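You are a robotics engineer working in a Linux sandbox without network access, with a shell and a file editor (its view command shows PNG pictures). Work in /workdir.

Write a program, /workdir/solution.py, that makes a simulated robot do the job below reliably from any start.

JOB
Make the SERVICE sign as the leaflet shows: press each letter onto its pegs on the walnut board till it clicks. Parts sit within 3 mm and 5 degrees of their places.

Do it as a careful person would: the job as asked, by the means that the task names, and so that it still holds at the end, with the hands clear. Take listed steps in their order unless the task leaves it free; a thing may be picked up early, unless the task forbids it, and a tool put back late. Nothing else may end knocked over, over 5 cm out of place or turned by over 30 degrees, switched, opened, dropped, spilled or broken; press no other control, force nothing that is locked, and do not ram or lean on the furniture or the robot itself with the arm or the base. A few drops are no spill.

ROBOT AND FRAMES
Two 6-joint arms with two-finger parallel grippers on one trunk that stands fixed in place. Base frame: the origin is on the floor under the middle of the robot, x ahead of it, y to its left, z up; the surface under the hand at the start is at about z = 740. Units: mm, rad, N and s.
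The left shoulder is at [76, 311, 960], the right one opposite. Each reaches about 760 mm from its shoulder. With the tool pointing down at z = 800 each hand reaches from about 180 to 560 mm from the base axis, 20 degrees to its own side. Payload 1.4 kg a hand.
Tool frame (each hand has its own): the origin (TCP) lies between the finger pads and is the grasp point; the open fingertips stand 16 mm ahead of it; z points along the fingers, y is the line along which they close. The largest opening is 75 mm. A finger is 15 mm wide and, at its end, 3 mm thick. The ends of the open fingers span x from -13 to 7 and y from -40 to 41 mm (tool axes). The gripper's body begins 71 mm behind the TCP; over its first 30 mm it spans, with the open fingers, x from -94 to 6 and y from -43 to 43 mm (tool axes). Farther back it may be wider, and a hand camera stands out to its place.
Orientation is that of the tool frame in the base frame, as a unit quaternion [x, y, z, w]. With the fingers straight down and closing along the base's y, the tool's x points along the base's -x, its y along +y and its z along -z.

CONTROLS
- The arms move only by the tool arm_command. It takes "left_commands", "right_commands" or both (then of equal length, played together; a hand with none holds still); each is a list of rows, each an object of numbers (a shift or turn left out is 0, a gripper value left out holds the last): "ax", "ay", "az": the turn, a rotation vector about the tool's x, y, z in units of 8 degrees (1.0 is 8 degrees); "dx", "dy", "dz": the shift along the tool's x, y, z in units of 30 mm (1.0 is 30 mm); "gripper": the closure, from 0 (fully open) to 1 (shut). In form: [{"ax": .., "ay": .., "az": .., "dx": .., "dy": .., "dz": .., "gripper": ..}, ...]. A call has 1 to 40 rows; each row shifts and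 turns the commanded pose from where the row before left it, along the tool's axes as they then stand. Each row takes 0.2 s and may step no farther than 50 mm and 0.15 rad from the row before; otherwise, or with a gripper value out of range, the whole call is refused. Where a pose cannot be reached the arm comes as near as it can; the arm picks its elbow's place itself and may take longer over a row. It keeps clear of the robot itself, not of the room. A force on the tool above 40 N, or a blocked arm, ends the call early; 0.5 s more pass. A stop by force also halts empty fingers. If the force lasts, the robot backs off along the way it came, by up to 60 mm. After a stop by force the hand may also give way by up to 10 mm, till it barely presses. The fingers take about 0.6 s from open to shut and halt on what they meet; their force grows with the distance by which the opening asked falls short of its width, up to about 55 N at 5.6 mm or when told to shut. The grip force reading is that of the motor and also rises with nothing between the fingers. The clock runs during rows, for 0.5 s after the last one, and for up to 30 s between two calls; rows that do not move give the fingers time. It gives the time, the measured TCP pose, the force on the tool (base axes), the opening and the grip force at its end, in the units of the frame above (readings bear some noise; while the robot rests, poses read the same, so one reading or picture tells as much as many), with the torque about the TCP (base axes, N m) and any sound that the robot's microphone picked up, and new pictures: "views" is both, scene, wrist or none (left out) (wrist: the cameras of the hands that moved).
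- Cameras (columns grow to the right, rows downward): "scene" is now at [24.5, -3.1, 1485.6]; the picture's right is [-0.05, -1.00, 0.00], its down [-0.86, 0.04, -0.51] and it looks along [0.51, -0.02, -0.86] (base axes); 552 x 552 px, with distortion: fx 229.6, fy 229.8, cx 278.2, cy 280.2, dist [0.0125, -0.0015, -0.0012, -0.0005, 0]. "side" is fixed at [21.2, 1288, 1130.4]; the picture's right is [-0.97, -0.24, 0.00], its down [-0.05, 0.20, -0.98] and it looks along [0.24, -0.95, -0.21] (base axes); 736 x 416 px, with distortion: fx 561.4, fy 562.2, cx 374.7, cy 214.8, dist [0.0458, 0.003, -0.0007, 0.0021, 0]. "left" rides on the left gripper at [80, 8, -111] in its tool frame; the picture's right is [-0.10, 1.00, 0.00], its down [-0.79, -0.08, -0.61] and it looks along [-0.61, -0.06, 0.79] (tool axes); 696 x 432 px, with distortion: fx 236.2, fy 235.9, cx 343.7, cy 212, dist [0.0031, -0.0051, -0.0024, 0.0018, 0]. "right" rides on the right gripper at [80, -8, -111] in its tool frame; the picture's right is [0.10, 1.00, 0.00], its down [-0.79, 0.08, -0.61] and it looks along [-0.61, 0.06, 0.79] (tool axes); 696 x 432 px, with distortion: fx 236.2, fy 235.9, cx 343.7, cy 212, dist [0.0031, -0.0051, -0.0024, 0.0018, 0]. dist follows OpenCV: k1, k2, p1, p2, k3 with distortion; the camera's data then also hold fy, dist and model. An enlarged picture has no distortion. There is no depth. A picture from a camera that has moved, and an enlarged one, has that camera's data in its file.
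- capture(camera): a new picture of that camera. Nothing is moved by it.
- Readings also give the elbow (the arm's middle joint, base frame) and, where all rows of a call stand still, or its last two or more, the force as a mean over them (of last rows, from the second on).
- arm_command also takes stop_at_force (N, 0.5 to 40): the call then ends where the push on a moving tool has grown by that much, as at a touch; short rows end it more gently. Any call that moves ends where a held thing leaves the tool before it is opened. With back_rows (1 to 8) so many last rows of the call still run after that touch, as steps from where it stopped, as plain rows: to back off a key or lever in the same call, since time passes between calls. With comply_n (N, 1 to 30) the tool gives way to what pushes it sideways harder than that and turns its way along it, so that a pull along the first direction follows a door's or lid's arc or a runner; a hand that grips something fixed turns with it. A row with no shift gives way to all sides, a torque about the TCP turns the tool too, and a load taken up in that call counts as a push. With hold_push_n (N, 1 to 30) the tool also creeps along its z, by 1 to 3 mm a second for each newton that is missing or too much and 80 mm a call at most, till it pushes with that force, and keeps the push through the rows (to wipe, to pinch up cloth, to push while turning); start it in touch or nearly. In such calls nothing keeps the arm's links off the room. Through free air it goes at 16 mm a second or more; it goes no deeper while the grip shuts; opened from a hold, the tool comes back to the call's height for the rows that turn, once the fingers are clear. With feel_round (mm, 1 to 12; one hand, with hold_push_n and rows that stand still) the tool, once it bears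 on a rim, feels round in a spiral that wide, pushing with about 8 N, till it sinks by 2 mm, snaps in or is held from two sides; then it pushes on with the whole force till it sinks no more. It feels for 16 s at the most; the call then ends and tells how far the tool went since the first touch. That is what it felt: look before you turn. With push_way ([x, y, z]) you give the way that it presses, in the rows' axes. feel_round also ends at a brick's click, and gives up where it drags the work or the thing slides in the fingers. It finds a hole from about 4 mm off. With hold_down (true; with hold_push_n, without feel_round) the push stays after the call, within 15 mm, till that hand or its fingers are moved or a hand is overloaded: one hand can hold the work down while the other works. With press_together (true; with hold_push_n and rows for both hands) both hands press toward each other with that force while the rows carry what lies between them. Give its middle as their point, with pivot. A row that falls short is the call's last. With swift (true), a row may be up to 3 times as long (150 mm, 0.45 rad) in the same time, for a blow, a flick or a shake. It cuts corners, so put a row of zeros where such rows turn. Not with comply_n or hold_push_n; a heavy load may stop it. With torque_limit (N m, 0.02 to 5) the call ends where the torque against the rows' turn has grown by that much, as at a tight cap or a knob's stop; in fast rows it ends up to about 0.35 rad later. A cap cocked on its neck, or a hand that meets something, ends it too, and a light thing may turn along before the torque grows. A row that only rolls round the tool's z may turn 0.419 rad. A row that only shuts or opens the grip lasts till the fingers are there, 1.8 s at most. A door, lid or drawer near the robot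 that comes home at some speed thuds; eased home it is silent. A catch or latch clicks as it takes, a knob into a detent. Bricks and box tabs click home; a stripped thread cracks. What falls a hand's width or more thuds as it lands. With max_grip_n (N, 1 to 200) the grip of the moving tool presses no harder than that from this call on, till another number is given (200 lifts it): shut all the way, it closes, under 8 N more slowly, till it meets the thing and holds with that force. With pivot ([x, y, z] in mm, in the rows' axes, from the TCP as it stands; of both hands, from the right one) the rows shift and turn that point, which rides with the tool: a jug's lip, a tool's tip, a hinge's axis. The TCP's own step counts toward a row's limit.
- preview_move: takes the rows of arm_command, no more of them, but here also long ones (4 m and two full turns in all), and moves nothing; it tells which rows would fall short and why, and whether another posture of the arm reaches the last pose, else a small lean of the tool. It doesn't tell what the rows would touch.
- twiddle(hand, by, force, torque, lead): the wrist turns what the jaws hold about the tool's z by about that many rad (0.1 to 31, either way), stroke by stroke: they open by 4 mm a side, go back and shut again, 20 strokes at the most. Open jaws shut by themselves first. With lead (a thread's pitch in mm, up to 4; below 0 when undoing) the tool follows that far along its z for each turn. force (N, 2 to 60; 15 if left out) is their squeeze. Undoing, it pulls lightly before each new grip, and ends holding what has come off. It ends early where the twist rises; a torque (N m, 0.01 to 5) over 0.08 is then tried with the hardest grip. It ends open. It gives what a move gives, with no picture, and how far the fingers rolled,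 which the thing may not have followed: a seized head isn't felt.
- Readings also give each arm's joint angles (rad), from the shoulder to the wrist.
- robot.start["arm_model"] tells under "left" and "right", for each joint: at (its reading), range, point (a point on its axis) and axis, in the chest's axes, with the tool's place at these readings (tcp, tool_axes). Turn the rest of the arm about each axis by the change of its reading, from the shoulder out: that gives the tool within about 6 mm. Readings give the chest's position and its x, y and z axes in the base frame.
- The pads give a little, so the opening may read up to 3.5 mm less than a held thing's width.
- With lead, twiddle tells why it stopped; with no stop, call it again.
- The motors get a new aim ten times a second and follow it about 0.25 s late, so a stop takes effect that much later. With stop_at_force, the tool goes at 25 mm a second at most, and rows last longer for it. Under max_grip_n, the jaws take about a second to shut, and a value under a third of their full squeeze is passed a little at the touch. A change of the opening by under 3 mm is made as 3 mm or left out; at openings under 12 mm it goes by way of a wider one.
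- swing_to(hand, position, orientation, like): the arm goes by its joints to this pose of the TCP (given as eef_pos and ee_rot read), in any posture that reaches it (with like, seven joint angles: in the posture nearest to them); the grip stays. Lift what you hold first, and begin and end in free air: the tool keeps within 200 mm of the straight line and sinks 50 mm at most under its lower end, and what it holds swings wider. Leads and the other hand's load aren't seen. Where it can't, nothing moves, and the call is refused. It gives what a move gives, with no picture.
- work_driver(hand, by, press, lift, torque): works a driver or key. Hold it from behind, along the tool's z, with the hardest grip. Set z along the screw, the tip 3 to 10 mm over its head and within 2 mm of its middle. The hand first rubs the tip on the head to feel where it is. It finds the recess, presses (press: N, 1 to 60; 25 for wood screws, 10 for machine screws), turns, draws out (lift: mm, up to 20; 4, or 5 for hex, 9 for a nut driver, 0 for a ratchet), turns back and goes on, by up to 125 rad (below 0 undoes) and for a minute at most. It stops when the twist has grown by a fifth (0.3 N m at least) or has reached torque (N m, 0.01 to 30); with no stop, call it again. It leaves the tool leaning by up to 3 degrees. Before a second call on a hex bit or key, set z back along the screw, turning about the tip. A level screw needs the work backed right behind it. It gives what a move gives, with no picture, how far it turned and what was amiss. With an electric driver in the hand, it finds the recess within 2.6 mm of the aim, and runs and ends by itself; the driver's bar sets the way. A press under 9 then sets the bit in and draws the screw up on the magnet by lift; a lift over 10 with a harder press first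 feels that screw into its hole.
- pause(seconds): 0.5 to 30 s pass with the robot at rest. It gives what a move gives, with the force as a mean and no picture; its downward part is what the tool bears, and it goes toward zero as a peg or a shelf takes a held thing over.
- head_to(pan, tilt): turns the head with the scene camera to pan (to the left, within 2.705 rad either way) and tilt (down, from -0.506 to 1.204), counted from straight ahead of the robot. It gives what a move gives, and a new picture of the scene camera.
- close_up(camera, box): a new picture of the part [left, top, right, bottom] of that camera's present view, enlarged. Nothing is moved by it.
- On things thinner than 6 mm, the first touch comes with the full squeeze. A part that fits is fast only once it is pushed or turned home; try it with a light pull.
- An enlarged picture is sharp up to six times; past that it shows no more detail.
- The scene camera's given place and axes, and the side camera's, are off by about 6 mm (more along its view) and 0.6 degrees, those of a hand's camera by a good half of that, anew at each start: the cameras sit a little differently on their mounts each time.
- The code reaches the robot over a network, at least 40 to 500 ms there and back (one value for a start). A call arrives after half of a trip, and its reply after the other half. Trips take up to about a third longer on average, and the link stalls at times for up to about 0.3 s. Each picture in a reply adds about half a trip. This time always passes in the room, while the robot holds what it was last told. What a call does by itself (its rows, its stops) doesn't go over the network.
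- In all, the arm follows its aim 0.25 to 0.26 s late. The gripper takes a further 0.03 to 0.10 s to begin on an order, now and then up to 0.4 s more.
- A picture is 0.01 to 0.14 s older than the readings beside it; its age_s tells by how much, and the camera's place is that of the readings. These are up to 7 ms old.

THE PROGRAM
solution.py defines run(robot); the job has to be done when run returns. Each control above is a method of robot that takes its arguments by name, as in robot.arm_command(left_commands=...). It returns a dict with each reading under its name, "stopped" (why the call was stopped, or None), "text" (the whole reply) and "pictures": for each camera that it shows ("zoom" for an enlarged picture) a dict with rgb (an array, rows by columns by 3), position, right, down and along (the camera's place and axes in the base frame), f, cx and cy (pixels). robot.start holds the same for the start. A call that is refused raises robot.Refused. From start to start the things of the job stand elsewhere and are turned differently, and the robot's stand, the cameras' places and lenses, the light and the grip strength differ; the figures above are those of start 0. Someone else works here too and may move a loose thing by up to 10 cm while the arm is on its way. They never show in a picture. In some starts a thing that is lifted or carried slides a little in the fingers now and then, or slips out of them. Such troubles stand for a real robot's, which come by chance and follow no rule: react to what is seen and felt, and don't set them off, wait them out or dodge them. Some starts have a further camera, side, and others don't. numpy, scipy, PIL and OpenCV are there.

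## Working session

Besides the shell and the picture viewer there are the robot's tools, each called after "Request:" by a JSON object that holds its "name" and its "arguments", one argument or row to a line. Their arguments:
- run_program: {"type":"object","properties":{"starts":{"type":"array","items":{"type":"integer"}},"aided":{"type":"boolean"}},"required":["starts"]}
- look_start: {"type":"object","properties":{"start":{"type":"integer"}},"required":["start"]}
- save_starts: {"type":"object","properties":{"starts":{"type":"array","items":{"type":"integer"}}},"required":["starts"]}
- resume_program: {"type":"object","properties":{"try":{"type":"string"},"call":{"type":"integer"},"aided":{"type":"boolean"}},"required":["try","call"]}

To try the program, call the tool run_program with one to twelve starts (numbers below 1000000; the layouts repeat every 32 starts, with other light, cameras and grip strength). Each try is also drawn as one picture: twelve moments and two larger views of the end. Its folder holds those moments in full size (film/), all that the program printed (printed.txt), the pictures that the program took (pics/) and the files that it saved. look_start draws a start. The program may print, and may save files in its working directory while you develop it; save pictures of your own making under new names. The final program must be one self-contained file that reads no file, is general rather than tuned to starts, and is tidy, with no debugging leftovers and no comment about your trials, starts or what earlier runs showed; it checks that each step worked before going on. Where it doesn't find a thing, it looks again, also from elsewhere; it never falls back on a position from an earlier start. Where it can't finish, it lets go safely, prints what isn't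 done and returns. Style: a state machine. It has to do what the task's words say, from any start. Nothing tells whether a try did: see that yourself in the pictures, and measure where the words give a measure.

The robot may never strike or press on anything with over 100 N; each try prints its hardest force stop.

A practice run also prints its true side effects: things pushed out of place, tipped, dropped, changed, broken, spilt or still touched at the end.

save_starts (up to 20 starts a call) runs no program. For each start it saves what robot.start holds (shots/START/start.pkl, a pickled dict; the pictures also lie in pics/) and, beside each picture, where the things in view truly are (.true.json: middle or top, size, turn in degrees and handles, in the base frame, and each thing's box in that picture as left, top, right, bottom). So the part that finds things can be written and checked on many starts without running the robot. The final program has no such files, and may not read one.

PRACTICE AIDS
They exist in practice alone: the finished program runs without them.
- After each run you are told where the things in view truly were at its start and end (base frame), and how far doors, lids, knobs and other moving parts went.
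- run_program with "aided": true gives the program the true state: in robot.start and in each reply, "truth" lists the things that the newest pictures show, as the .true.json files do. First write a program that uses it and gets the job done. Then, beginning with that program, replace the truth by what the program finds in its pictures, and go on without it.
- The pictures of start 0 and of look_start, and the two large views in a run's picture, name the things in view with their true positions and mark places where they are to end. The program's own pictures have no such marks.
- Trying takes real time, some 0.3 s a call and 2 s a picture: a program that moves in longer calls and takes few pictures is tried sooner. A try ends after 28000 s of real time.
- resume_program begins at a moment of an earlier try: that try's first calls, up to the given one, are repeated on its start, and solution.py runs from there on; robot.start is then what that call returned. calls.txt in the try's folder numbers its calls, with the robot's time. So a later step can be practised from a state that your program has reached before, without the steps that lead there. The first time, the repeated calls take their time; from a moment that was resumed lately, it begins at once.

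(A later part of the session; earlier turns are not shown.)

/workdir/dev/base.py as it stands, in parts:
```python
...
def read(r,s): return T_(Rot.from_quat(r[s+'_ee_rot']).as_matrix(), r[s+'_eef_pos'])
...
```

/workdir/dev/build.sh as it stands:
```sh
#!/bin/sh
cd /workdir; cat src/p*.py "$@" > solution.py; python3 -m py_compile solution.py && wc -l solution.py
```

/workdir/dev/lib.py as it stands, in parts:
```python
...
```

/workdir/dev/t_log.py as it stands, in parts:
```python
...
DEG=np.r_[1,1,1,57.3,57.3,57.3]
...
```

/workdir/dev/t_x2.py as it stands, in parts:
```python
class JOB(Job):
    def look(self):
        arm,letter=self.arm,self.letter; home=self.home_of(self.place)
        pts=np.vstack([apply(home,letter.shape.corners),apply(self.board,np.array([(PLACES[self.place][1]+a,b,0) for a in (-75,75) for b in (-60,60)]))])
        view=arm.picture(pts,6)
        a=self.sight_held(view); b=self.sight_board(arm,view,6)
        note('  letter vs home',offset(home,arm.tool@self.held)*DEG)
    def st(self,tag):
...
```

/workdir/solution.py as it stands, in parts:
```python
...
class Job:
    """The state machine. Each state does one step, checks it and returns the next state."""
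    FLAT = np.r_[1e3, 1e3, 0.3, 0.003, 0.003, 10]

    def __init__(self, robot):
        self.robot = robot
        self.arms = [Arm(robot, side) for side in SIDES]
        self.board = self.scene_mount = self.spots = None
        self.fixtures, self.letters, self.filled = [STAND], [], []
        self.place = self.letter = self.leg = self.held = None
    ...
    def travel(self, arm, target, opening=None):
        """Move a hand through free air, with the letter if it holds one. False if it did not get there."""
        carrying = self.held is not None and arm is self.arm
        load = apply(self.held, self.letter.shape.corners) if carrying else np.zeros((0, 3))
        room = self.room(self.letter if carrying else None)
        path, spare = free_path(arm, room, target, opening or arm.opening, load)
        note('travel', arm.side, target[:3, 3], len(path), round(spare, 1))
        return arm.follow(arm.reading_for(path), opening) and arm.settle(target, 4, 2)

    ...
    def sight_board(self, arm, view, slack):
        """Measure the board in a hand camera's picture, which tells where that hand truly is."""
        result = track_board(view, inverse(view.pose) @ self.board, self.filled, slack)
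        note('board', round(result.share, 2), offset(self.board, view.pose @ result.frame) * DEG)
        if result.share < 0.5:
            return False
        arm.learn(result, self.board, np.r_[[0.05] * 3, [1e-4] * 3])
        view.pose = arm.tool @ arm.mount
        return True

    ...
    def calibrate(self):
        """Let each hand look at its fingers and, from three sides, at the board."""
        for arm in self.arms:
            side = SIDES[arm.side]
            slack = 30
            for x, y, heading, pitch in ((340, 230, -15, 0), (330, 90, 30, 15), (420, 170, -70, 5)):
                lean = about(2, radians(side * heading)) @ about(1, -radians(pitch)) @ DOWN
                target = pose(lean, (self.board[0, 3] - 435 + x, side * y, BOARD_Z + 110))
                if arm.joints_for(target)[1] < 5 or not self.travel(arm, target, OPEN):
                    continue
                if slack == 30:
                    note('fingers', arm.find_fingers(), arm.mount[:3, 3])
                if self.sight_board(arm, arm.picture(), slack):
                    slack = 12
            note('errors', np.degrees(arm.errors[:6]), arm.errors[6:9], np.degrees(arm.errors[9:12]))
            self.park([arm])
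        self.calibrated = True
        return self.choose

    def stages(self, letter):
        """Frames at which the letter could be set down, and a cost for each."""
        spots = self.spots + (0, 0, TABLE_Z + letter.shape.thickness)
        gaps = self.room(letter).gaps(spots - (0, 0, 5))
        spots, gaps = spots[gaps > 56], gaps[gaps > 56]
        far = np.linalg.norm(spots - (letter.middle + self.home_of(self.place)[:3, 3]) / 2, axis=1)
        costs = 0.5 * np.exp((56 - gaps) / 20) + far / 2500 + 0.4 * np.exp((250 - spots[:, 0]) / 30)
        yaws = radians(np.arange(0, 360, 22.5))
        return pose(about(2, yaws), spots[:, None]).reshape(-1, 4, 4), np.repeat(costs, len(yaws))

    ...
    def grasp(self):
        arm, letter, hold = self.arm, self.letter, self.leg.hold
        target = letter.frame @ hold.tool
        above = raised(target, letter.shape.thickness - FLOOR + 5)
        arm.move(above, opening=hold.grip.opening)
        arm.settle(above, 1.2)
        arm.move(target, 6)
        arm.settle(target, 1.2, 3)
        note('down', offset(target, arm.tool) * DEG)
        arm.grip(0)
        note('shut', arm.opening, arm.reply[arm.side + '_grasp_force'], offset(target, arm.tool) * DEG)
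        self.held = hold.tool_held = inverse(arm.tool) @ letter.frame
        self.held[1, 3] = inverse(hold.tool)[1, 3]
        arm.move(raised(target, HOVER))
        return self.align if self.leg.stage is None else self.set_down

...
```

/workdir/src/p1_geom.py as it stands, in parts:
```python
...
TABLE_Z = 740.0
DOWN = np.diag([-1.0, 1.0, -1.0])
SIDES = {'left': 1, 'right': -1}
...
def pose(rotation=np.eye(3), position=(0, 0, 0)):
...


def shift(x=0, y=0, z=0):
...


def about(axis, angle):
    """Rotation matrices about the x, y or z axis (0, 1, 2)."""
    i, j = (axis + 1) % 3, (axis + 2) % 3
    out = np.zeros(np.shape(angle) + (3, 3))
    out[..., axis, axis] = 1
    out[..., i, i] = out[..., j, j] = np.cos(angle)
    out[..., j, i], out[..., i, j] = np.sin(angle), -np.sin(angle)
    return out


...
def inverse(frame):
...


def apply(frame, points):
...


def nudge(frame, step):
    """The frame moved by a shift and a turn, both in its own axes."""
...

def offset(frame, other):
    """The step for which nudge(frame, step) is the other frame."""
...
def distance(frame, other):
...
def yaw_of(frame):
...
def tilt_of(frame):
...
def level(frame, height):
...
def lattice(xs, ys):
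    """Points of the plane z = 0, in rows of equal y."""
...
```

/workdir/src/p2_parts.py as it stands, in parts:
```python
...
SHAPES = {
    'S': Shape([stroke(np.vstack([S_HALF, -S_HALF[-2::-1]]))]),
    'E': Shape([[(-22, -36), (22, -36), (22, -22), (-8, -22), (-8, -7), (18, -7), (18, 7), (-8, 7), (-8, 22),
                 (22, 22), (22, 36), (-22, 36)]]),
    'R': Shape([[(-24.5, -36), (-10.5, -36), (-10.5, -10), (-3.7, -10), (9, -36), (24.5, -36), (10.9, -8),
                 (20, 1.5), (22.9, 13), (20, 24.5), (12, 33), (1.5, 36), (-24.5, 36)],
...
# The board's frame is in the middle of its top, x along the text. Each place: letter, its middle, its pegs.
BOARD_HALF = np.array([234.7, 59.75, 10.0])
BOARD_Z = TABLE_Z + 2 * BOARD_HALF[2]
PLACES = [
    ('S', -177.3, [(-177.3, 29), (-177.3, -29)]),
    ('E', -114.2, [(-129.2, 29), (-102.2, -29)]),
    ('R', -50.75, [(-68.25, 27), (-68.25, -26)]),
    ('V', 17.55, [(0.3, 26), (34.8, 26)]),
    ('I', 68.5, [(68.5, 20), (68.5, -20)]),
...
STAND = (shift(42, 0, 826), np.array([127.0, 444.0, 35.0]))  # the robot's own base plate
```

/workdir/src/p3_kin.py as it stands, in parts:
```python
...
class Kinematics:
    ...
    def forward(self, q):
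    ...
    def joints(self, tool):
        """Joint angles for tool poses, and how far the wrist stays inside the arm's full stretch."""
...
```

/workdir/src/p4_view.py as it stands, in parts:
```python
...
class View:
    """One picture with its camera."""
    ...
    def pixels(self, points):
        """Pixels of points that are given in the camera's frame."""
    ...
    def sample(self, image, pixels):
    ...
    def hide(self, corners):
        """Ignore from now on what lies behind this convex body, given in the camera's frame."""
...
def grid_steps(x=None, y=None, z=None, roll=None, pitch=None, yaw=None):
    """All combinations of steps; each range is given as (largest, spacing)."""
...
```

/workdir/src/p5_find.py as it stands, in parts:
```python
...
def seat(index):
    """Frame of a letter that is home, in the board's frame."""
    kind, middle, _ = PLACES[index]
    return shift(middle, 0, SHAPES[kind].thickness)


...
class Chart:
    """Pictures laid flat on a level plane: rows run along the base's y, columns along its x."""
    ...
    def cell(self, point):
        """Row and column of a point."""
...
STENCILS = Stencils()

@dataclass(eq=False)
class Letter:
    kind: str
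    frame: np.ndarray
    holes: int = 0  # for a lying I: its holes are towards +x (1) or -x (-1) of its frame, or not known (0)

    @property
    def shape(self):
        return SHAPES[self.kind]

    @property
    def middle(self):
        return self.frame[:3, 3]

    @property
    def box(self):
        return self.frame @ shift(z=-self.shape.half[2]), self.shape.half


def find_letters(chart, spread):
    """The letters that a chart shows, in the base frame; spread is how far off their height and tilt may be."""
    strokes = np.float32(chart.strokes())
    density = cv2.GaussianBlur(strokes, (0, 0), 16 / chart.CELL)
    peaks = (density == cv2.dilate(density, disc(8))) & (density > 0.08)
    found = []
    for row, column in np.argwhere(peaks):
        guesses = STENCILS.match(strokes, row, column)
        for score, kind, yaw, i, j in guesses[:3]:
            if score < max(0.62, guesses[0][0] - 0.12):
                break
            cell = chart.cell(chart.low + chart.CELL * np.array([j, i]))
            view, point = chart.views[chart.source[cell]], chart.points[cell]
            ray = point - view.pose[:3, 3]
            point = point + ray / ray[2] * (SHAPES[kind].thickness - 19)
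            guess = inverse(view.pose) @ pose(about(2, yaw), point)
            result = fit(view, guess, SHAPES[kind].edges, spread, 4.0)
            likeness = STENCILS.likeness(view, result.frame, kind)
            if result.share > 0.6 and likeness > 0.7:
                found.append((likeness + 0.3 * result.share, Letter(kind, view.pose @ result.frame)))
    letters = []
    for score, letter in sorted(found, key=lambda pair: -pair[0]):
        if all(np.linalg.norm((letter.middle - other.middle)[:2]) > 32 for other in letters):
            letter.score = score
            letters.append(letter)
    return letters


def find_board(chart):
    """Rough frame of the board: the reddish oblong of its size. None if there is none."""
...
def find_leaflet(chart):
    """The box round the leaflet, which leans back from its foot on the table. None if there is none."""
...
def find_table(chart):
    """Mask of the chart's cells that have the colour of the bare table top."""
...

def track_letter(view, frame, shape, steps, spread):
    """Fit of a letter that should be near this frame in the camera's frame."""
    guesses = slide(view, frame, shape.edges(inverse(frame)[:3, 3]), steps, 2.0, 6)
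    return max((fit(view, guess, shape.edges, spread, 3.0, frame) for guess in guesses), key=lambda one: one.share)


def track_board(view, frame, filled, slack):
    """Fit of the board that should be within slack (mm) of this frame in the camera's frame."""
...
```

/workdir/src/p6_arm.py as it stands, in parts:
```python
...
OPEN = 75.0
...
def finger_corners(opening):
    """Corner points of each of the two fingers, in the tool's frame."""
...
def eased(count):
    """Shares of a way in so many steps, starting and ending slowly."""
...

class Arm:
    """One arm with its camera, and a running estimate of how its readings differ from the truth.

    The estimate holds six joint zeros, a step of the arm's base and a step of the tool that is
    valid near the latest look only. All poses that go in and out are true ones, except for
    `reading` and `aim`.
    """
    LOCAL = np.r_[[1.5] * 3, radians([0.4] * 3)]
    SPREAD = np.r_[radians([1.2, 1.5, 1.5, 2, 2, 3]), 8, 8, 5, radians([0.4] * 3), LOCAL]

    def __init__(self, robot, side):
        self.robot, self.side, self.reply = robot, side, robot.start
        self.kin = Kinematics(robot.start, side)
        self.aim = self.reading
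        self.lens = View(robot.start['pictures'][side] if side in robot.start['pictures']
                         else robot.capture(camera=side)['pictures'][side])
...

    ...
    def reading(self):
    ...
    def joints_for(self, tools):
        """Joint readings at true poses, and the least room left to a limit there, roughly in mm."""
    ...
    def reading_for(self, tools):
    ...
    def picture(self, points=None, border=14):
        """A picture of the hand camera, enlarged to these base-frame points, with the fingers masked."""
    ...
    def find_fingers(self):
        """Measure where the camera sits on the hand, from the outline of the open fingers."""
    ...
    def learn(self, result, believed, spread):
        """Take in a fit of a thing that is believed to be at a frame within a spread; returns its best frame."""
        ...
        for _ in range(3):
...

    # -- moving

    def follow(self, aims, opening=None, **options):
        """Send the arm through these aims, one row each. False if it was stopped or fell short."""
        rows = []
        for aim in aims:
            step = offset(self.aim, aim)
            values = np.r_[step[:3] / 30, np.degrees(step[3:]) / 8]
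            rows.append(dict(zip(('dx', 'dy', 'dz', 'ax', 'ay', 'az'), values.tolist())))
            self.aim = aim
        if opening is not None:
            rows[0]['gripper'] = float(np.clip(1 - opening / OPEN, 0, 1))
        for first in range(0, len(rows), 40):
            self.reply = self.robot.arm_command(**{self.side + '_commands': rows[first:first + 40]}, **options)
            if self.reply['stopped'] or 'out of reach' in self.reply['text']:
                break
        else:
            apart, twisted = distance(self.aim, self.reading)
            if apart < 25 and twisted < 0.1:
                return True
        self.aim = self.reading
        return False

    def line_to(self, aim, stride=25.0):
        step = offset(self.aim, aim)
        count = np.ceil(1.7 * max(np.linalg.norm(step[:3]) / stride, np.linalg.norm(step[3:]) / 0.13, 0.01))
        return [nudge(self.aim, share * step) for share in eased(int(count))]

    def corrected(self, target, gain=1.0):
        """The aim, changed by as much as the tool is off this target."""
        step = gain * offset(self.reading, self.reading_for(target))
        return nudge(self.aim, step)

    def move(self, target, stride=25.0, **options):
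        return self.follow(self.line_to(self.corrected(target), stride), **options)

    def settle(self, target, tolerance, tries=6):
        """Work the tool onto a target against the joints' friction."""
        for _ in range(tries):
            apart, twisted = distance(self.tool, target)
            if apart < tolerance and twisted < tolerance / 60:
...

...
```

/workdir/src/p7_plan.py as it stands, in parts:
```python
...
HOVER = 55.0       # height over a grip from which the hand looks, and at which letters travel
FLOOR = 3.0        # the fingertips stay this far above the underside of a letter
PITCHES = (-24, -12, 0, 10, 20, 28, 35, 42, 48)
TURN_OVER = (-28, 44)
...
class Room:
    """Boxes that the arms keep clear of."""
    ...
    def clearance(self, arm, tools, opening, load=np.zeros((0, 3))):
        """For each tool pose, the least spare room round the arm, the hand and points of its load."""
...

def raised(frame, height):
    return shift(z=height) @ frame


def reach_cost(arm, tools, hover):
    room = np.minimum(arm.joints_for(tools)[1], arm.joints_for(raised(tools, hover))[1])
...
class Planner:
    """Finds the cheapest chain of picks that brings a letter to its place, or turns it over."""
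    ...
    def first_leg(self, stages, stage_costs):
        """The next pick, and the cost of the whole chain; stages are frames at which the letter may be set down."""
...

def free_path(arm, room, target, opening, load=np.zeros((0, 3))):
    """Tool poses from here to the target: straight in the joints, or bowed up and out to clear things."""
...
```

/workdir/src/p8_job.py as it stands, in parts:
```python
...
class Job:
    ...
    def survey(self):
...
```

View /workdir/view/a.png

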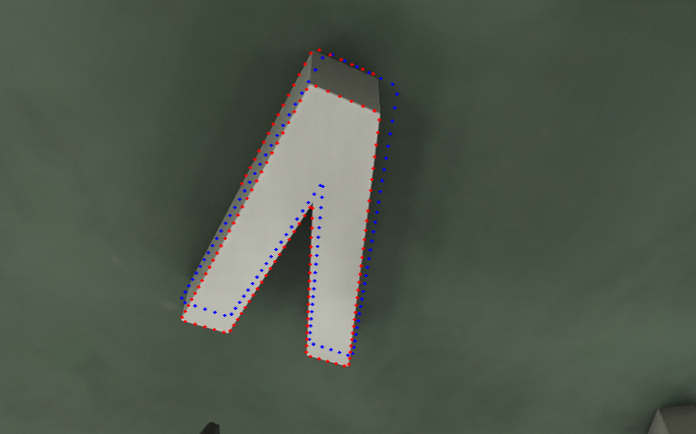

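```bash
cd /workdir; cat dev/t_survey.py; cat > dev/test_survey.py <<'EOF'
exec(open('dev/lib.py').read())
import json
for st in range(12):
    D=pickle.load(open(f'runs/012_start{st}/survey.pkl','rb'))
    if st==0: print(type(D),len(D),[type(d) for d in D] if isinstance(D,(list,tuple)) else D.keys())
    break
EOF
python3 dev/test_survey.py
```

```text
import pickle
def reading(r,s): return pose(Rotation.from_quat(r[s+'_ee_rot']).as_matrix(), r[s+'_eef_pos'])
def run(robot):
    rows={}
    for s,sg in SIDES.items():
        K=Kinematics(robot.start,s); A=reading(robot.start,s)
        q0=K.joints(A)[0]; q1=K.joints(pose(about(2,sg*1.3)@DOWN,(120,sg*520,1000)))[0]
        rows[s+'_commands']=[]
        for T in K.forward(q0+np.linspace(0,1,21)[1:,None]*(q1-q0)):
            d=offset(A,T); A=T
            rows[s+'_commands'].append(dict(zip(('dx','dy','dz','ax','ay','az'),map(float,np.r_[d[:3]/30,np.degrees(d[3:])/8]))))
    r=robot.arm_command(**rows)
    r=robot.head_to(pan=0,tilt=1.05)
    P=[r['pictures']['scene']]; v=View(P[0]); C=inverse(v.pose)
    px=v.pixels(apply(C,lattice([170,830],[-660,660]).reshape(-1,3)+(0,0,TABLE_Z)))
    lo,hi=px.min(0),px.max(0); size=max(hi[1]-lo[1],(hi[0]-lo[0]+80)/3)
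    for x in np.linspace(lo[0],hi[0]-size,3):
        top=(lo[1]+hi[1]-size)/2
        P.append(robot.close_up(camera='scene',box=[int(np.clip(a,0,552)) for a in (x,top,x+size,top+size)])['pictures']['zoom'])
    pickle.dump(P,open('survey.pkl','wb'))
<class 'list'> 4 [<class 'dict'>, <class 'dict'>, <class 'dict'>, <class 'dict'>]
```

```bash
cd /workdir; python3 - <<'EOF'
s=open('src/p2_parts.py').read()
s=s.replace('''BOARD_HALF = np.array([234.7, 59.75, 10.0])
BOARD_Z = TABLE_Z + 2 * BOARD_HALF[2]
''','''BOARD_HALF = np.array([234.7, 59.75, 10.35])
BOARD_Z = TABLE_Z + 2 * BOARD_HALF[2]
SEAT_HEIGHT = 20.3  # of the face of a letter that is home; one that only rests on its pegs is CATCH higher
CATCH = 1.2
''')
open('src/p2_parts.py','w').write(s)
s=open('src/p5_find.py').read()
s=s.replace('''    kind, middle, _ = PLACES[index]
    return shift(middle, 0, SHAPES[kind].thickness)
''','''    return shift(PLACES[index][1], 0, SEAT_HEIGHT)
''')
s=s.replace('''    holes: int = 0  # for a lying I: its holes are towards +x (1) or -x (-1) of its frame, or not known (0)
''','''    face_down: bool = False
''')
s=s.replace("            letter.score = score\n","")
s=s.replace('''def track_letter(''','''def shows_holes(view, frame, x, z):
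    """Whether the I at this frame in the camera's frame shows its two dark holes along the line (x, z)."""
    spots = np.array([[(x, y + along, z) for along in (-1, 0, 1)] for y in (-20, 20, -30, -10, 10, 30)])
    light = view.sample(view.rgb, view.pixels(apply(frame, spots))).mean((1, 2))
    note('holes', light)
    return light[:2].mean() < 0.8 * light[2:].mean()


def track_letter(''')
open('src/p5_find.py','w').write(s)

s=open('src/p6_arm.py').read()
a=s.index('    # -- moving')
s=s[:a]+'''    # -- moving

    def follow(self, aims, opening=None, lag=25):
        """Send the arm through these aims, one row each. It has to end within lag (mm) of the last."""
        rows = []
        for before, aim in zip([self.aim, *aims], aims):
            step = offset(before, aim)
            values = np.r_[step[:3] / 30, np.degrees(step[3:]) / 8]
            rows.append(dict(zip(('dx', 'dy', 'dz', 'ax', 'ay', 'az'), values.tolist())))
        if opening is not None:
            rows[0]['gripper'] = float(np.clip(1 - opening / OPEN, 0, 1))
        for first in range(0, len(rows), 40):
            self.reply = self.robot.arm_command(**{self.side + '_commands': rows[first:first + 40]})
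            self.aim = aims[min(first + 40, len(rows)) - 1]
            self.snapped |= 'snap' in str(self.reply.get('heard'))
            short = 'out of reach' in self.reply['text'] or distance(self.aim, self.reading)[0] > lag
            if self.reply['stopped'] or short:
                self.aim = self.reading
                raise Setback(f"the {self.side} arm stopped: {self.reply['stopped'] or 'it fell short'}")

    def line_to(self, aim, stride=25.0):
        step = offset(self.aim, aim)
        count = np.ceil(1.7 * max(np.linalg.norm(step[:3]) / stride, np.linalg.norm(step[3:]) / 0.13, 0.01))
        return [nudge(self.aim, share * step) for share in eased(int(count))]

    def corrected(self, target, gain=1.0):
        """The aim, changed by as much as the tool is off this target."""
        return nudge(self.aim, gain * offset(self.reading, self.reading_for(target)))

    def move(self, target, opening=None, stride=25.0):
        self.follow(self.line_to(self.corrected(target), stride), opening)

    def settle(self, target, tolerance, tries=4):
        """Work the tool onto a target against the joints' friction, which is strongest up and down."""
        for _ in range(tries):
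            apart = np.linalg.norm((self.tool - target)[:3, 3] * (1, 1, 0.4))
            if apart < tolerance and distance(self.tool, target)[1] < tolerance / 60:
                break
            self.follow(self.line_to(self.corrected(target, 0.85), 8))

    def sink(self, target, near, patience=3, stride=3.0):
        """Lower the tool onto a target in short steps that keep it right over it and bear only lightly on
        what it meets. Ends near the target or where the tool sinks no more; returns the height that is left."""
        deepest = self.aim[2, 3] - self.reading[2, 3] - stride - 5
        height, stalls = self.tool[2, 3] - target[2, 3], 0
        while height > near and stalls < patience:
            aim = self.corrected(raised(target, max(height - stride, 0)), 0.9)
            aim[2, 3] = max(aim[2, 3], self.reading[2, 3] + deepest)
            self.follow(self.line_to(aim, 4))
            before, height = height, self.tool[2, 3] - target[2, 3]
            stalls = 0 if before - height > 1 else stalls + 1
            note('   sink', (self.tool - target)[:3, 3], self.force)
        return height

    def grip(self, opening):
        self.follow([self.aim] * 2, opening)

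    def give(self, q, point):
        """How far each joint's aim has to lie beyond it per newton that a point of the tool pushes down."""
        heights = apply(self.kin.forward(q + 1e-5 * np.eye(7, 6)), point[None])[:, 0, 2]
        return (heights[6] - heights[:6]) / 1e-5 / self.STIFFNESS

    def press(self, point):
        """Push straight down with a point of the tool, harder and harder till something snaps, and ease off."""
        rest, load = self.kin.joints(self.aim)[0], 0.0
        give = self.give(self.kin.joints(self.reading)[0], point)
        while not self.snapped and self.force[2] < 32 and load < 50:
            more = np.clip(34 - self.force[2], 2, 12 if load < 12 else 4)
            self.follow(self.kin.forward(rest + np.outer(load + more * eased(3), give)), lag=200)
            load += more
            note('   press', round(load, 1), self.tool[:3, 3], self.force)
        self.follow(self.kin.forward(rest + np.outer(load * (1 - eased(8)), give)))


'''
s=s.replace('''    LOCAL = np.r_''','''    STIFFNESS = np.array([75e3, 75e3, 70e3, 13e3, 13e3, 13e3])  # N mm per rad
    LOCAL = np.r_''')
s=s.replace('''        self.aim = self.reading
        self.lens''','''        self.aim, self.snapped = self.reading, False
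        self.lens''')
s=s.replace('''    @property
    def tool(self):''','''    @property
    def force(self):
        return np.array(self.reply[self.side + '_contact_force'])

    @property
    def tool(self):''')
s=s.replace('''class Arm:
''','''class Setback(Exception):
    """A step did not work out as it should."""


class Arm:
''')
open('src/p6_arm.py','w').write(s)

s=open('src/p7_plan.py').read()
s=s.replace('''def raised(frame, height):
    return shift(z=height) @ frame


''','')
s=s.replace('''@dataclass
class Hold:''','''# Where the fingertips press a letter home: (x, y, directions of the line between them, their opening).
ANY_WAY = range(0, 180, 15)
PRESSES = {'S': (0, 0, ANY_WAY, 0), 'E': (-1, 0, ANY_WAY, 0), 'R': (-12, -2, ANY_WAY, 0), 'V': (0, 13, [0], 25),
           'I': (0, 0, ANY_WAY, 0), 'C': (-11, -19, ANY_WAY, 0)}


@dataclass
class Hold:''')
s=s.replace('''def free_path(''','''def press_pose(arm, room, frame, kind):
    """The tool's pose for pressing the letter at this frame, the point of it that touches, and the opening."""
    x, y, directions, opening = PRESSES[kind]
    options = []
    for degrees in (one + flip for one in directions for flip in (-90, 90)):
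        for pitch in PITCHES:
            tip = np.array([np.clip(pitch, -5.3, 6), 0, 16])
            tool = frame @ pose(about(2, radians(degrees)) @ about(1, -radians(pitch)) @ DOWN, (x, y, 0)) @ shift(*-tip)
            strain = np.linalg.norm(arm.give(arm.joints_for(tool)[0], tip)[3:])
            options.append((reach_cost(arm, tool, 20) + 150 * strain + 0.4 * distance(arm.tool, tool)[1], tool, tip))
    for cost, tool, tip in sorted(options, key=lambda option: option[0]):
        if np.isfinite(cost) and room.clearance(arm, raised(tool, 6), opening) > 0:
            return tool, tip, opening
    raise Setback(f'the {arm.side} hand cannot reach the {kind} to press it')


def free_path(''')
open('src/p7_plan.py','w').write(s)
s=open('src/p1_geom.py').read()
s=s.replace('''def about(''','''def raised(frame, height):
    return shift(z=height) @ frame


def about(''')
open('src/p1_geom.py','w').write(s)
EOF
cat > src/p8_job.py <<'EOF'
# ---------------------------------------------------------------- the job

def note(*a):
    pass


class Job:
    """The state machine. Each state does one step, checks it and returns the next state."""
    FLAT = np.r_[1e3, 1e3, 0.3, 0.003, 0.003, 10]
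    MOST_SETBACKS, MOST_PICKS = 25, 45

    def __init__(self, robot):
        self.robot = robot
        self.arms = [Arm(robot, side) for side in SIDES]
        self.board = self.scene_mount = self.spots = None
        self.fixtures, self.letters, self.filled = [STAND], [], []
        self.place = self.letter = self.leg = self.held = self.pitches = None
        self.calibrated, self.setbacks, self.picks = False, 0, 0

    def step(self, state):
        try:
            return state()
        except (Setback, self.robot.Refused) as trouble:
            print(f'{state.__name__}: {trouble}')
            self.setbacks += 1
            return self.recover if self.setbacks < self.MOST_SETBACKS else None

    # -- what the states share

    @property
    def arm(self):
        return self.leg.hold.arm

    @property
    def goal(self):
        return self.board @ seat(self.place)

    def room(self, without=None):
        letters = [letter for letter in self.letters if letter is not without]
        letters += [Letter(PLACES[i][0], self.board @ seat(i)) for i in self.filled]
        return Room(self.fixtures + [letter.box for letter in letters])

    def over_board(self, letter):
        return (np.abs(apply(inverse(self.board), letter.middle[None])[0, :2]) < BOARD_HALF[:2]).all()

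    def travel(self, arm, target, opening=None):
        """Move a hand through free air, with the letter if it holds one."""
        carrying = self.held is not None and arm is self.arm
        load = apply(self.held, self.letter.shape.corners) if carrying else np.zeros((0, 3))
        room = self.room(self.letter if carrying else None)
        path, spare = free_path(arm, room, target, max(opening or 0, arm.opening), load)
        note('travel', arm.side, target[:3, 3], len(path), round(spare, 1))
        arm.follow(arm.reading_for(path), opening)
        arm.settle(target, 4, 2)

    def park(self, arms):
        for arm in arms:
            if distance(arm.tool, arm.home)[0] > 40:
                self.travel(arm, arm.home, OPEN)

    def sight_board(self, arm, view, slack):
        """Measure the board in a hand camera's picture, which tells where that hand truly is."""
        result = track_board(view, inverse(view.pose) @ self.board, self.filled, slack)
        note('board', round(result.share, 2), offset(self.board, view.pose @ result.frame) * DEG)
        if result.share < 0.5:
            return False
        arm.learn(result, self.board, np.r_[[0.05] * 3, [1e-4] * 3])
        view.pose = arm.tool @ arm.mount
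        return True

    def picture_round(self, frame):
        """A close-up of the letter at this frame; on the board, with a good stretch of that too."""
        if not self.over_board(Letter(self.letter.kind, frame)):
            return self.arm.picture(apply(frame, self.letter.shape.corners), 26)
        along = (inverse(self.board) @ frame)[0, 3]
        stretch = apply(self.board, lattice((along - 75, along + 75), (-60, 60)).reshape(-1, 3))
        return self.arm.picture(np.vstack([apply(frame, self.letter.shape.corners), stretch]), 6)

    def sight_letter(self, slack):
        """Measure the letter, which should lie within slack (mm) of where it is believed to.
        Returns the picture, or None if it is not there."""
        arm, letter = self.arm, self.letter
        view = self.picture_round(letter.frame)
        steps = grid_steps((slack, 2), (slack, 2), (slack / 3, slack / 3), yaw=(0.15, 0.05))
        fits = {}
        for kind in (kind for kind in SHAPES if kind[-1] == letter.kind[-1]):
            guess = inverse(view.pose) @ letter.frame @ shift(z=SHAPES[kind].thickness - letter.shape.thickness)
            result = track_letter(view, guess, SHAPES[kind], steps, (20, 20, slack / 3, 0.04, 0.04, 0.3))
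            fits[kind] = result.share, STENCILS.likeness(view, result.frame, kind), result
            note('letter', kind, round(result.share, 2), round(fits[kind][1], 2), offset(letter.frame, view.pose @ result.frame) * DEG)
        kind = max(fits, key=lambda kind: sum(fits[kind][:2]))
        share, likeness, result = fits[kind]
        if share < 0.62 or likeness < 0.6:
            return None
        letter.kind, letter.frame = kind, view.pose @ result.frame
        flat = level(letter.frame, TABLE_Z + letter.shape.thickness)
        if tilt_of(letter.frame) < 0.1 and abs(letter.middle[2] - flat[2, 3]) < 12:
            letter.frame = level(arm.learn(result, flat, self.FLAT), flat[2, 3])
            view.pose = arm.tool @ arm.mount
        elif self.over_board(letter):
            view.hide(apply(result.frame, letter.shape.corners))
            self.sight_board(arm, view, 8)
            letter.frame = view.pose @ result.frame
        return view

    def sight_held(self):
        """Measure how the letter sits in the fingers. Returns the picture, with the letter masked."""
        arm, shape = self.arm, self.letter.shape
        if abs(arm.opening - self.leg.hold.grip.width) > 5:
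            raise Setback(f'the {self.letter.kind} is not between the fingers as it should be')
        view = self.picture_round(arm.tool @ self.held)
        expected = inverse(arm.mount) @ self.held
        for steps in (grid_steps((3, 1), (4, 1), (6, 2), yaw=(0.06, 0.03)),
                      grid_steps((4, 2), (12, 2), (12, 3), roll=(0.4, 0.08), yaw=(0.1, 0.1))):
            result = track_letter(view, expected, shape, steps, (5, 8, 8, 0.2, 0.1, 0.1))
            note('held', round(result.share, 2), offset(expected, result.frame) * DEG)
            if result.share > 0.7:
                self.held = arm.mount @ result.frame
                view.hide(apply(result.frame, shape.corners))
                return view
        raise Setback(f'the {self.letter.kind} is not seen in the fingers')

    def sight_both(self, slack):
        """Measure the held letter against the board, in one picture."""
        if not self.sight_board(self.arm, self.sight_held(), slack):
            raise Setback('the board is not seen under the letter')
        note('  letter vs home', offset(self.goal, self.arm.tool @ self.held) * DEG)

    def stages(self, letter):
        """Frames at which the letter could be set down, and a cost for each."""
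        spots = self.spots + (0, 0, TABLE_Z + letter.shape.thickness)
        gaps = self.room(letter).gaps(spots - (0, 0, 5))
        spots, gaps = spots[gaps > 56], gaps[gaps > 56]
        far = np.linalg.norm(spots - (letter.middle + self.goal[:3, 3]) / 2, axis=1)
        costs = 0.5 * np.exp((56 - gaps) / 20) + far / 2500 + 0.4 * np.exp((250 - spots[:, 0]) / 30)
        yaws = radians(np.arange(0, 360, 22.5))
        return pose(about(2, yaws), spots[:, None]).reshape(-1, 4, 4), np.repeat(costs, len(yaws))

    def grounded(self, tool):
        """This pose of the tool, at the height where the held letter or a fingertip meets the table."""
        letter = apply(tool @ self.held, self.letter.shape.corners)
        fingers = apply(tool, np.vstack(finger_corners(self.arm.opening)))
        return raised(tool, TABLE_Z - min(letter[:, 2].min(), fingers[:, 2].min() - 1))

    def let_go(self, opening, height):
        self.arm.grip(opening)
        self.held = None
        self.arm.move(raised(self.arm.tool, height), stride=12)

    # -- states

    def survey(self):
        self.park(self.arms)
        whole = View(self.robot.head_to(pan=0.0, tilt=1.05)['pictures']['scene'])
        corners = whole.pixels(apply(inverse(whole.pose), lattice([170, 830], [-660, 660]).reshape(-1, 3) + (0, 0, TABLE_Z)))
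        low, high = corners.min(0), corners.max(0)
        size = max(high[1] - low[1], (high[0] - low[0] + 80) / 3)
        views = [whole]
        for left in np.linspace(low[0], high[0] - size, 3):
            top = (low[1] + high[1] - size) / 2
            box = np.clip([left, top, left + size, top + size], 0, np.tile(whole.size, 2))
            views.append(View(self.robot.close_up(camera='scene', box=box.astype(int).tolist())['pictures']['zoom']))
        area = (150, -720), (1000, 720)
        if self.board is None:
            rough = find_board(Chart(views, *area, BOARD_Z))
            view = views[2]
            result = track_board(view, inverse(view.pose) @ rough, [], 24)
            seen = view.pose @ result.frame
            upright = view.pose.copy()
            upright[:3, :3] = level(seen, 0)[:3, :3] @ result.frame[:3, :3].T
            ray = (upright @ result.frame)[:3, 3] - upright[:3, 3]
            upright[:3, 3] += ray * (BOARD_Z - upright[2, 3] - ray[2]) / ray[2]
            self.scene_mount = inverse(view.pose) @ upright
            self.board = level(upright @ result.frame, BOARD_Z)
            self.fixtures.append((self.board @ shift(z=-BOARD_HALF[2]), BOARD_HALF))
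            self.fixtures += [(self.board @ shift(end * (BOARD_HALF[0] + 12)), np.array([24, 22, 9])) for end in (-1, 1)]
        for view in views:
            view.pose = view.pose @ self.scene_mount
        found = find_letters(Chart(views, *area, TABLE_Z + 19), (8, 8, 1.5, 0.01, 0.01, 0.2))
        self.letters = [Letter(one.kind, level(one.frame, TABLE_Z + one.shape.thickness)) for one in found]
        self.letters = [one for one in self.letters if not self.over_board(one)]
        chart = Chart(views, *area, TABLE_Z)
        if self.spots is None:
            leaflet = find_leaflet(chart)
            self.fixtures += [leaflet] if leaflet else []
        bare = np.uint8(find_table(chart))
        for letter in self.letters:
            cv2.circle(bare, tuple(int(v) for v in chart.cell(letter.middle)[::-1]), int(66 / chart.CELL), 1, -1)
        grid = lattice(np.arange(250, 660, 30.0), np.arange(-570, 571, 30.0)).reshape(-1, 3)
        self.spots = grid[cv2.distanceTransform(bare, cv2.DIST_L2, 5)[chart.cell(grid)] * chart.CELL > 60]
        note('survey', self.board[:3, 3], [(one.kind, one.middle[:2].round().tolist()) for one in self.letters])
        return self.choose if self.calibrated else self.calibrate

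    def calibrate(self):
        """Let each hand look at its fingers and, from three sides, at the board."""
        for arm in self.arms:
            side = SIDES[arm.side]
            slack = 30
            for x, y, heading, pitch in ((340, 230, -15, 0), (330, 90, 30, 15), (420, 170, -70, 5)):
                lean = about(2, radians(side * heading)) @ about(1, -radians(pitch)) @ DOWN
                target = pose(lean, (self.board[0, 3] - 435 + x, side * y, BOARD_Z + 110))
                if arm.joints_for(target)[1] < 5:
                    continue
                self.travel(arm, target, OPEN)
                if slack == 30:
                    note('fingers', arm.find_fingers(), arm.mount[:3, 3])
                if self.sight_board(arm, arm.picture(), slack):
                    slack = 12
            note('errors', np.degrees(arm.errors[:6]), arm.errors[6:9], np.degrees(arm.errors[9:12]))
            self.park([arm])
        self.calibrated = True
        return self.choose

    def choose(self):
        if len(self.filled) == len(PLACES) or self.picks >= self.MOST_PICKS:
            return self.finish
        self.place = len(self.filled)
        plans = []
        for letter in self.letters:
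            if letter.kind[-1] == PLACES[self.place][0]:
                goal = None if letter.turned else self.goal
                plans.append((*Planner(self.arms, self.room(letter), letter, goal).first_leg(*self.stages(letter)), letter))
        if not plans or not any(plan[0] for plan in plans):
            note('NO PLAN', len(plans))
            return self.finish
        self.leg, cost, self.letter = min(plans, key=lambda plan: plan[1])
        self.picks += 1
        hold = self.leg.hold
        note('PLAN', self.letter.kind, self.letter.middle[:2], round(cost, 2), hold.arm.side, hold.grip.degrees, hold.flipped, hold.pitch,
             None if self.leg.stage is None else (self.leg.stage[:2, 3], round(np.degrees(yaw_of(self.leg.stage)))))
        return self.approach

    def approach(self):
        """Bring the hand over the letter and see how it lies."""
        arm, letter, hold = self.arm, self.letter, self.leg.hold
        kind, turned = letter.kind, letter.turned
        self.park([other for other in self.arms if other is not arm])
        self.travel(arm, raised(letter.frame @ hold.tool, HOVER), OPEN)
        view = self.sight_letter(24)
        if view is None:
            raise Setback(f'the {kind} is not where it was')
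        seen = inverse(view.pose) @ letter.frame
        if letter.kind == 'I':
            letter.face_down = shows_holes(view, seen, 0, 0)
        if (kind, turned) != (letter.kind, letter.turned):
            return self.choose
        self.pitches = None
        if letter.turned and self.leg.stage is None:
            near = np.sign(inverse(seen)[0, 3]) * letter.shape.half[0]
            towards = letter.face_down or shows_holes(view, seen, near, -letter.shape.half[2])
            self.pitches = TURN_OVER if towards else TURN_OVER[::-1]
            hold.tool = hold.grip.tool(letter.shape.thickness, hold.flipped, self.pitches[0])
            self.travel(arm, raised(letter.frame @ hold.tool, 30))
        return self.grasp

    def grasp(self):
        arm, letter, hold = self.arm, self.letter, self.leg.hold
        over = letter.shape.thickness - FLOOR + 7
        arm.move(raised(letter.frame @ hold.tool, over), hold.grip.opening)
        arm.settle(raised(letter.frame @ hold.tool, over), 2)
        if self.sight_letter(6) is None:
            raise Setback(f'the {letter.kind} is not under the fingers')
        target = letter.frame @ hold.tool
        arm.settle(raised(target, over - 2), 0.8 if hold.grip.gap < 5 or hold.grip.tight else 2, 6)
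        if arm.sink(target, 1.0, stride=3 if hold.grip.tight else 5) > 5:
            raise Setback(f'the fingers do not get down beside the {letter.kind}')
        self.held = inverse(arm.tool) @ letter.frame
        self.held[1, 3] = inverse(hold.tool)[1, 3]
        arm.grip(0)
        note('shut', arm.opening, arm.reply[arm.side + '_grasp_force'], offset(target, arm.tool) * DEG)
        if abs(arm.opening - hold.grip.width) > 5:
            self.let_go(hold.grip.opening, HOVER)
            raise Setback(f'the fingers did not close on the {letter.kind}')
        if self.pitches:
            return self.turn_over
        arm.move(raised(target, HOVER))
        return self.align if self.leg.stage is None else self.set_down

    def turn_over(self):
        """Tip the I, held by its ends, most of a quarter turn, and let it settle on its next side."""
        arm, letter = self.arm, self.letter
        start, middle = raised(arm.tool, 12), shift(*(self.held @ shift(z=-letter.shape.half[2]))[:3, 3])
        angles = radians(self.pitches[0] - self.pitches[1]) * eased(18)
        tools = start @ middle @ pose(about(1, angles)) @ inverse(middle)
        arm.move(start)
        arm.follow(arm.reading_for(tools))
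        target = self.grounded(tools[-1])
        arm.settle(raised(target, 7), 2)
        arm.sink(raised(target, -1), 1.0, 2)
        note('turned', arm.opening, offset(target, arm.tool) * DEG)
        letter.kind, letter.face_down = 'lying I' if letter.kind == 'I' else 'I', False
        letter.frame = pose(letter.frame[:3, :3], (*(arm.tool @ middle)[:2, 3], TABLE_Z + letter.shape.thickness))
        self.let_go(OPEN, HOVER)
        return self.choose

    def set_down(self):
        """Set the letter on the table, for a better hold or for the other hand."""
        arm, letter, hold, stage = self.arm, self.letter, self.leg.hold, self.leg.stage
        self.travel(arm, raised(stage @ hold.tool, HOVER))
        self.sight_held()
        target = self.grounded(stage @ hold.tool)
        arm.move(raised(target, 9))
        if arm.sink(raised(target, -3), 1.0, 2) > 11:
            raise Setback(f'something lies where the {letter.kind} was to be set down')
        letter.frame = level(arm.tool @ self.held, stage[2, 3])
        self.let_go(hold.grip.opening, HOVER)
        return self.choose

    def align(self):
        """Carry the letter over its place and line it up just above the pegs."""
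        self.travel(self.arm, raised(self.goal @ inverse(self.held), 36))
        self.sight_both(10)
        return self.insert

    def insert(self):
        """Lower the letter onto its pegs."""
        arm = self.arm
        arm.snapped = False
        for attempt in range(4):
            arm.move(raised(self.goal @ inverse(self.held), 14), stride=10)
            arm.settle(raised(self.goal @ inverse(self.held), 13), 1.5)
            self.sight_both(6)
            arm.settle(raised(self.goal @ inverse(self.held), 11), 0.8)
            if arm.sink(self.goal @ inverse(self.held), CATCH + 1, 5) < 4.2:
                self.letter.frame = raised(self.goal, CATCH)
                self.let_go(self.leg.hold.grip.width + 9, 32)
                return self.inspect
        raise Setback(f'the {self.letter.kind} does not go onto its pegs')

    def inspect(self):
        """See whether the letter is on its pegs, and whether it is home."""
        if self.sight_letter(6) is None:
            raise Setback(f'the {self.letter.kind} is not on the board')
        step = offset(self.goal, self.letter.frame)
        note('INSPECT', self.letter.kind, step * DEG, self.arm.snapped)
        if np.hypot(*step[:2]) > 2.5 or step[2] > CATCH + 2.5 or np.linalg.norm(step[3:]) > 0.07:
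            return self.choose
        if not self.arm.snapped:
            return self.press
        self.letters.remove(self.letter)
        self.filled.append(self.place)
        return self.choose

    def press(self):
        """Press the letter with the fingertips till it clicks."""
        arm, view_from = self.arm, self.arm.tool
        target, tip, opening = press_pose(arm, self.room(), raised(self.goal, CATCH), self.letter.kind)
        note('press pose', np.degrees(np.arccos(-target[2, 2])), distance(arm.tool, target))
        self.travel(arm, raised(target, 16), opening)
        arm.move(raised(target, 6), stride=10)
        arm.sink(raised(target, -2), 1.0, 2)
        arm.press(tip)
        arm.move(raised(target, 18), stride=12)
        self.travel(arm, view_from, OPEN)
        if not arm.snapped:
            note('NO SNAP')
            arm.snapped = True
        return self.inspect

    def recover(self):
        """After a setback: get the hand clear and look at the table again."""
        if self.leg is not None:
            arm = self.arm
            if self.held is not None and arm.opening > 5:
                note('HOLDING')
                return None
            self.held = None
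            arm.move(raised(arm.tool, max(TABLE_Z + 75 - arm.tool[2, 3], 0)), stride=12)
        return self.survey

    def finish(self):
        self.park(self.arms)
        return None


def run(robot):
    job = Job(robot)
    state = job.survey
    while state:
        state = job.step(state)
EOF
python3 - <<'EOF'
s=open('/workdir/src/p5_find.py').read()
s=s.replace('''    @property
    def middle(self):''','''    @property
    def turned(self):
        return self.face_down or self.kind == 'lying I'

    @property
    def middle(self):''')
open('/workdir/src/p5_find.py','w').write(s)
EOF
sed -i "s/print('\\\\n'\*40)/print('\\\\n'*1500)/" dev/t_log.py; dev/build.sh dev/t_log.py
```

```text
1532 solution.py
```

Request:
{"name": "run_program", "arguments": {
  "starts": [9,4]
}}

```text
start 9: the program ran to its end; ended at 466 s after 330 calls; force stops 0; side effects: none; picture: runs/018_start9/film.png
truly, at the start (base frame, mm): letter s middle [308.0, 207.0, 749.0], turned -164.0 degrees; letter e middle [490.0, 352.0, 749.0], turned -168.0 degrees; letter r middle [280.0, -234.0, 749.0], turned -103.0 degrees; letter v middle [517.0, -503.0, 749.0], turned -99.0 degrees; letter i middle [432.0, 254.0, 747.0], turned -15.0 degrees; letter c middle [334.0, 430.0, 749.0], turned 82.0 degrees; letter e middle [577.0, -309.0, 749.0], turned -158.0 degrees; letter f middle [412.0, -392.0, 749.0], turned -96.0 degrees; letter l middle [565.0, 130.0, 749.0], turned -95.0 degrees
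truly, at the end (base frame, mm): letter s middle [432.0, 107.0, 772.0], turned 90.0 degrees; letter e middle [432.0, 44.0, 772.0], turned -90.0 degrees; letter r middle [432.0, -19.0, 772.0], turned -90.0 degrees; letter v middle [432.0, -88.0, 772.0], turned -90.0 degrees; letter i middle [275.0, 94.0, 749.0], turned -119.0 degrees; letter c middle [334.0, 430.0, 749.0], turned 82.0 degrees; letter e middle [577.0, -309.0, 749.0], turned -158.0 degrees; letter l middle [565.0, 130.0, 749.0], turned -95.0 degrees; letter f middle [412.0, -392.0, 749.0], turned -96.0 degrees
, approached as far as the arm can: row 2 (row 2: the arm would meet the robot's body; short by 6.0 mm and 0.0 rad)"]
recover: the left arm stopped: it fell short
[327 462s]    >> None ["left hand out of reach, approached as far as the arm can: row 2 (row 2: the arm would meet the robot's body; short by 6.0 mm and 0.0 rad)"]
recover: the left arm stopped: it fell short
[328 464s]    >> None ["left hand out of reach, approached as far as the arm can: row 2 (row 2: the arm would meet the robot's body; short by 6.0 mm and 0.0 rad)"]
recover: the left arm stopped: it fell short
[329 464s]    >> None ["left hand out of reach, approached as far as the arm can: row 2 (row 2: the arm would meet the robot's body; short by 6.0 mm and 0.0 rad)"]
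recover: the left arm stopped: it fell short
[330 466s]    >> None ["left hand out of reach, approached as far as the arm can: row 2 (row 2: the arm would meet the robot's body; short by 5.0 mm and 0.0 rad)"]
recover: the left arm stopped: it fell short

start 4: the program ran to its end; ended at 57 s after 22 calls; force stops 0; side effects: none; picture: runs/018_start4/film.png
truly, at the start (base frame, mm): letter s middle [671.0, -66.0, 749.0], turned -16.0 degrees; letter e middle [318.0, -85.0, 749.0], turned 175.0 degrees; letter r middle [652.0, -174.0, 749.0], turned -29.0 degrees; letter v middle [287.0, -505.0, 749.0], turned -55.0 degrees; letter i middle [619.0, 379.0, 747.0], turned -125.0 degrees; letter c middle [495.0, 301.0, 749.0], turned -111.0 degrees; letter e middle [357.0, -337.0, 749.0], turned 144.0 degrees; letter l middle [615.0, 80.0, 749.0], turned -95.0 degrees; letter f middle [462.0, -442.0, 749.0], turned -96.0 degrees
truly, at the end (base frame, mm): letter s middle [671.0, -66.0, 749.0], turned -16.0 degrees; letter e middle [318.0, -85.0, 749.0], turned 175.0 degrees; letter r middle [652.0, -174.0, 749.0], turned -29.0 degrees; letter v middle [287.0, -505.0, 749.0], turned -55.0 degrees; letter i middle [619.0, 379.0, 747.0], turned -125.0 degrees; letter c middle [495.0, 301.0, 749.0], turned -111.0 degrees; letter e middle [357.0, -337.0, 749.0], turned 144.0 degrees; letter f middle [462.0, -442.0, 749.0], turned -96.0 degrees
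 6.95 -112.05]
[9 18s] board 0.73 [ -4.5   -7.   -10.13   0.46   1.96  -0.3 ]
[9 18s] travel left [383.64  90.   870.7 ] 12 84.3
[11 22s] board 0.91 [ 5.92  0.85  5.67  0.73 -1.11 -0.02]
[11 22s] travel left [473.64 170.   870.7 ] 24 79.4
[13 28s] board 0.53 [-1.66  3.42 -3.23  1.27  0.61  0.39]
[13 28s] errors [ 0.73 -0.06  0.59  0.47  2.24  0.73] [10.65 -0.57  0.31] [ 0.   -0.13  0.08]
[13 28s] travel left [119.9 520.1 999.9] 33 80.5
[14 36s] travel right [ 393.64 -230.    870.7 ] 21 86.0
[16 40s] fingers True [  79.59   -8.48 -116.92]
[17 40s] board 0.79 [-12.42 -17.26  -0.79  -1.72   1.45   3.96]
[17 40s] travel right [383.64 -90.   870.7 ] 11 85.1
[19 44s] board 0.85 [-2.97  1.48  1.25 -0.21  0.43 -0.07]
[19 44s] travel right [ 473.64 -170.    870.7 ] 24 83.5
[21 50s] board 0.82 [ 2.21  2.7   0.62  0.18  0.06 -0.23]
[21 50s] errors [ 0.22 -0.19  0.11 -0.75  1.64  4.03] [ 1.47 -3.59 -0.81] [-0.22 -0.23  0.02]
[21 50s] travel right [ 119.9 -519.9  999.9] 33 74.2
[22 57s] NO PLAN 1
```

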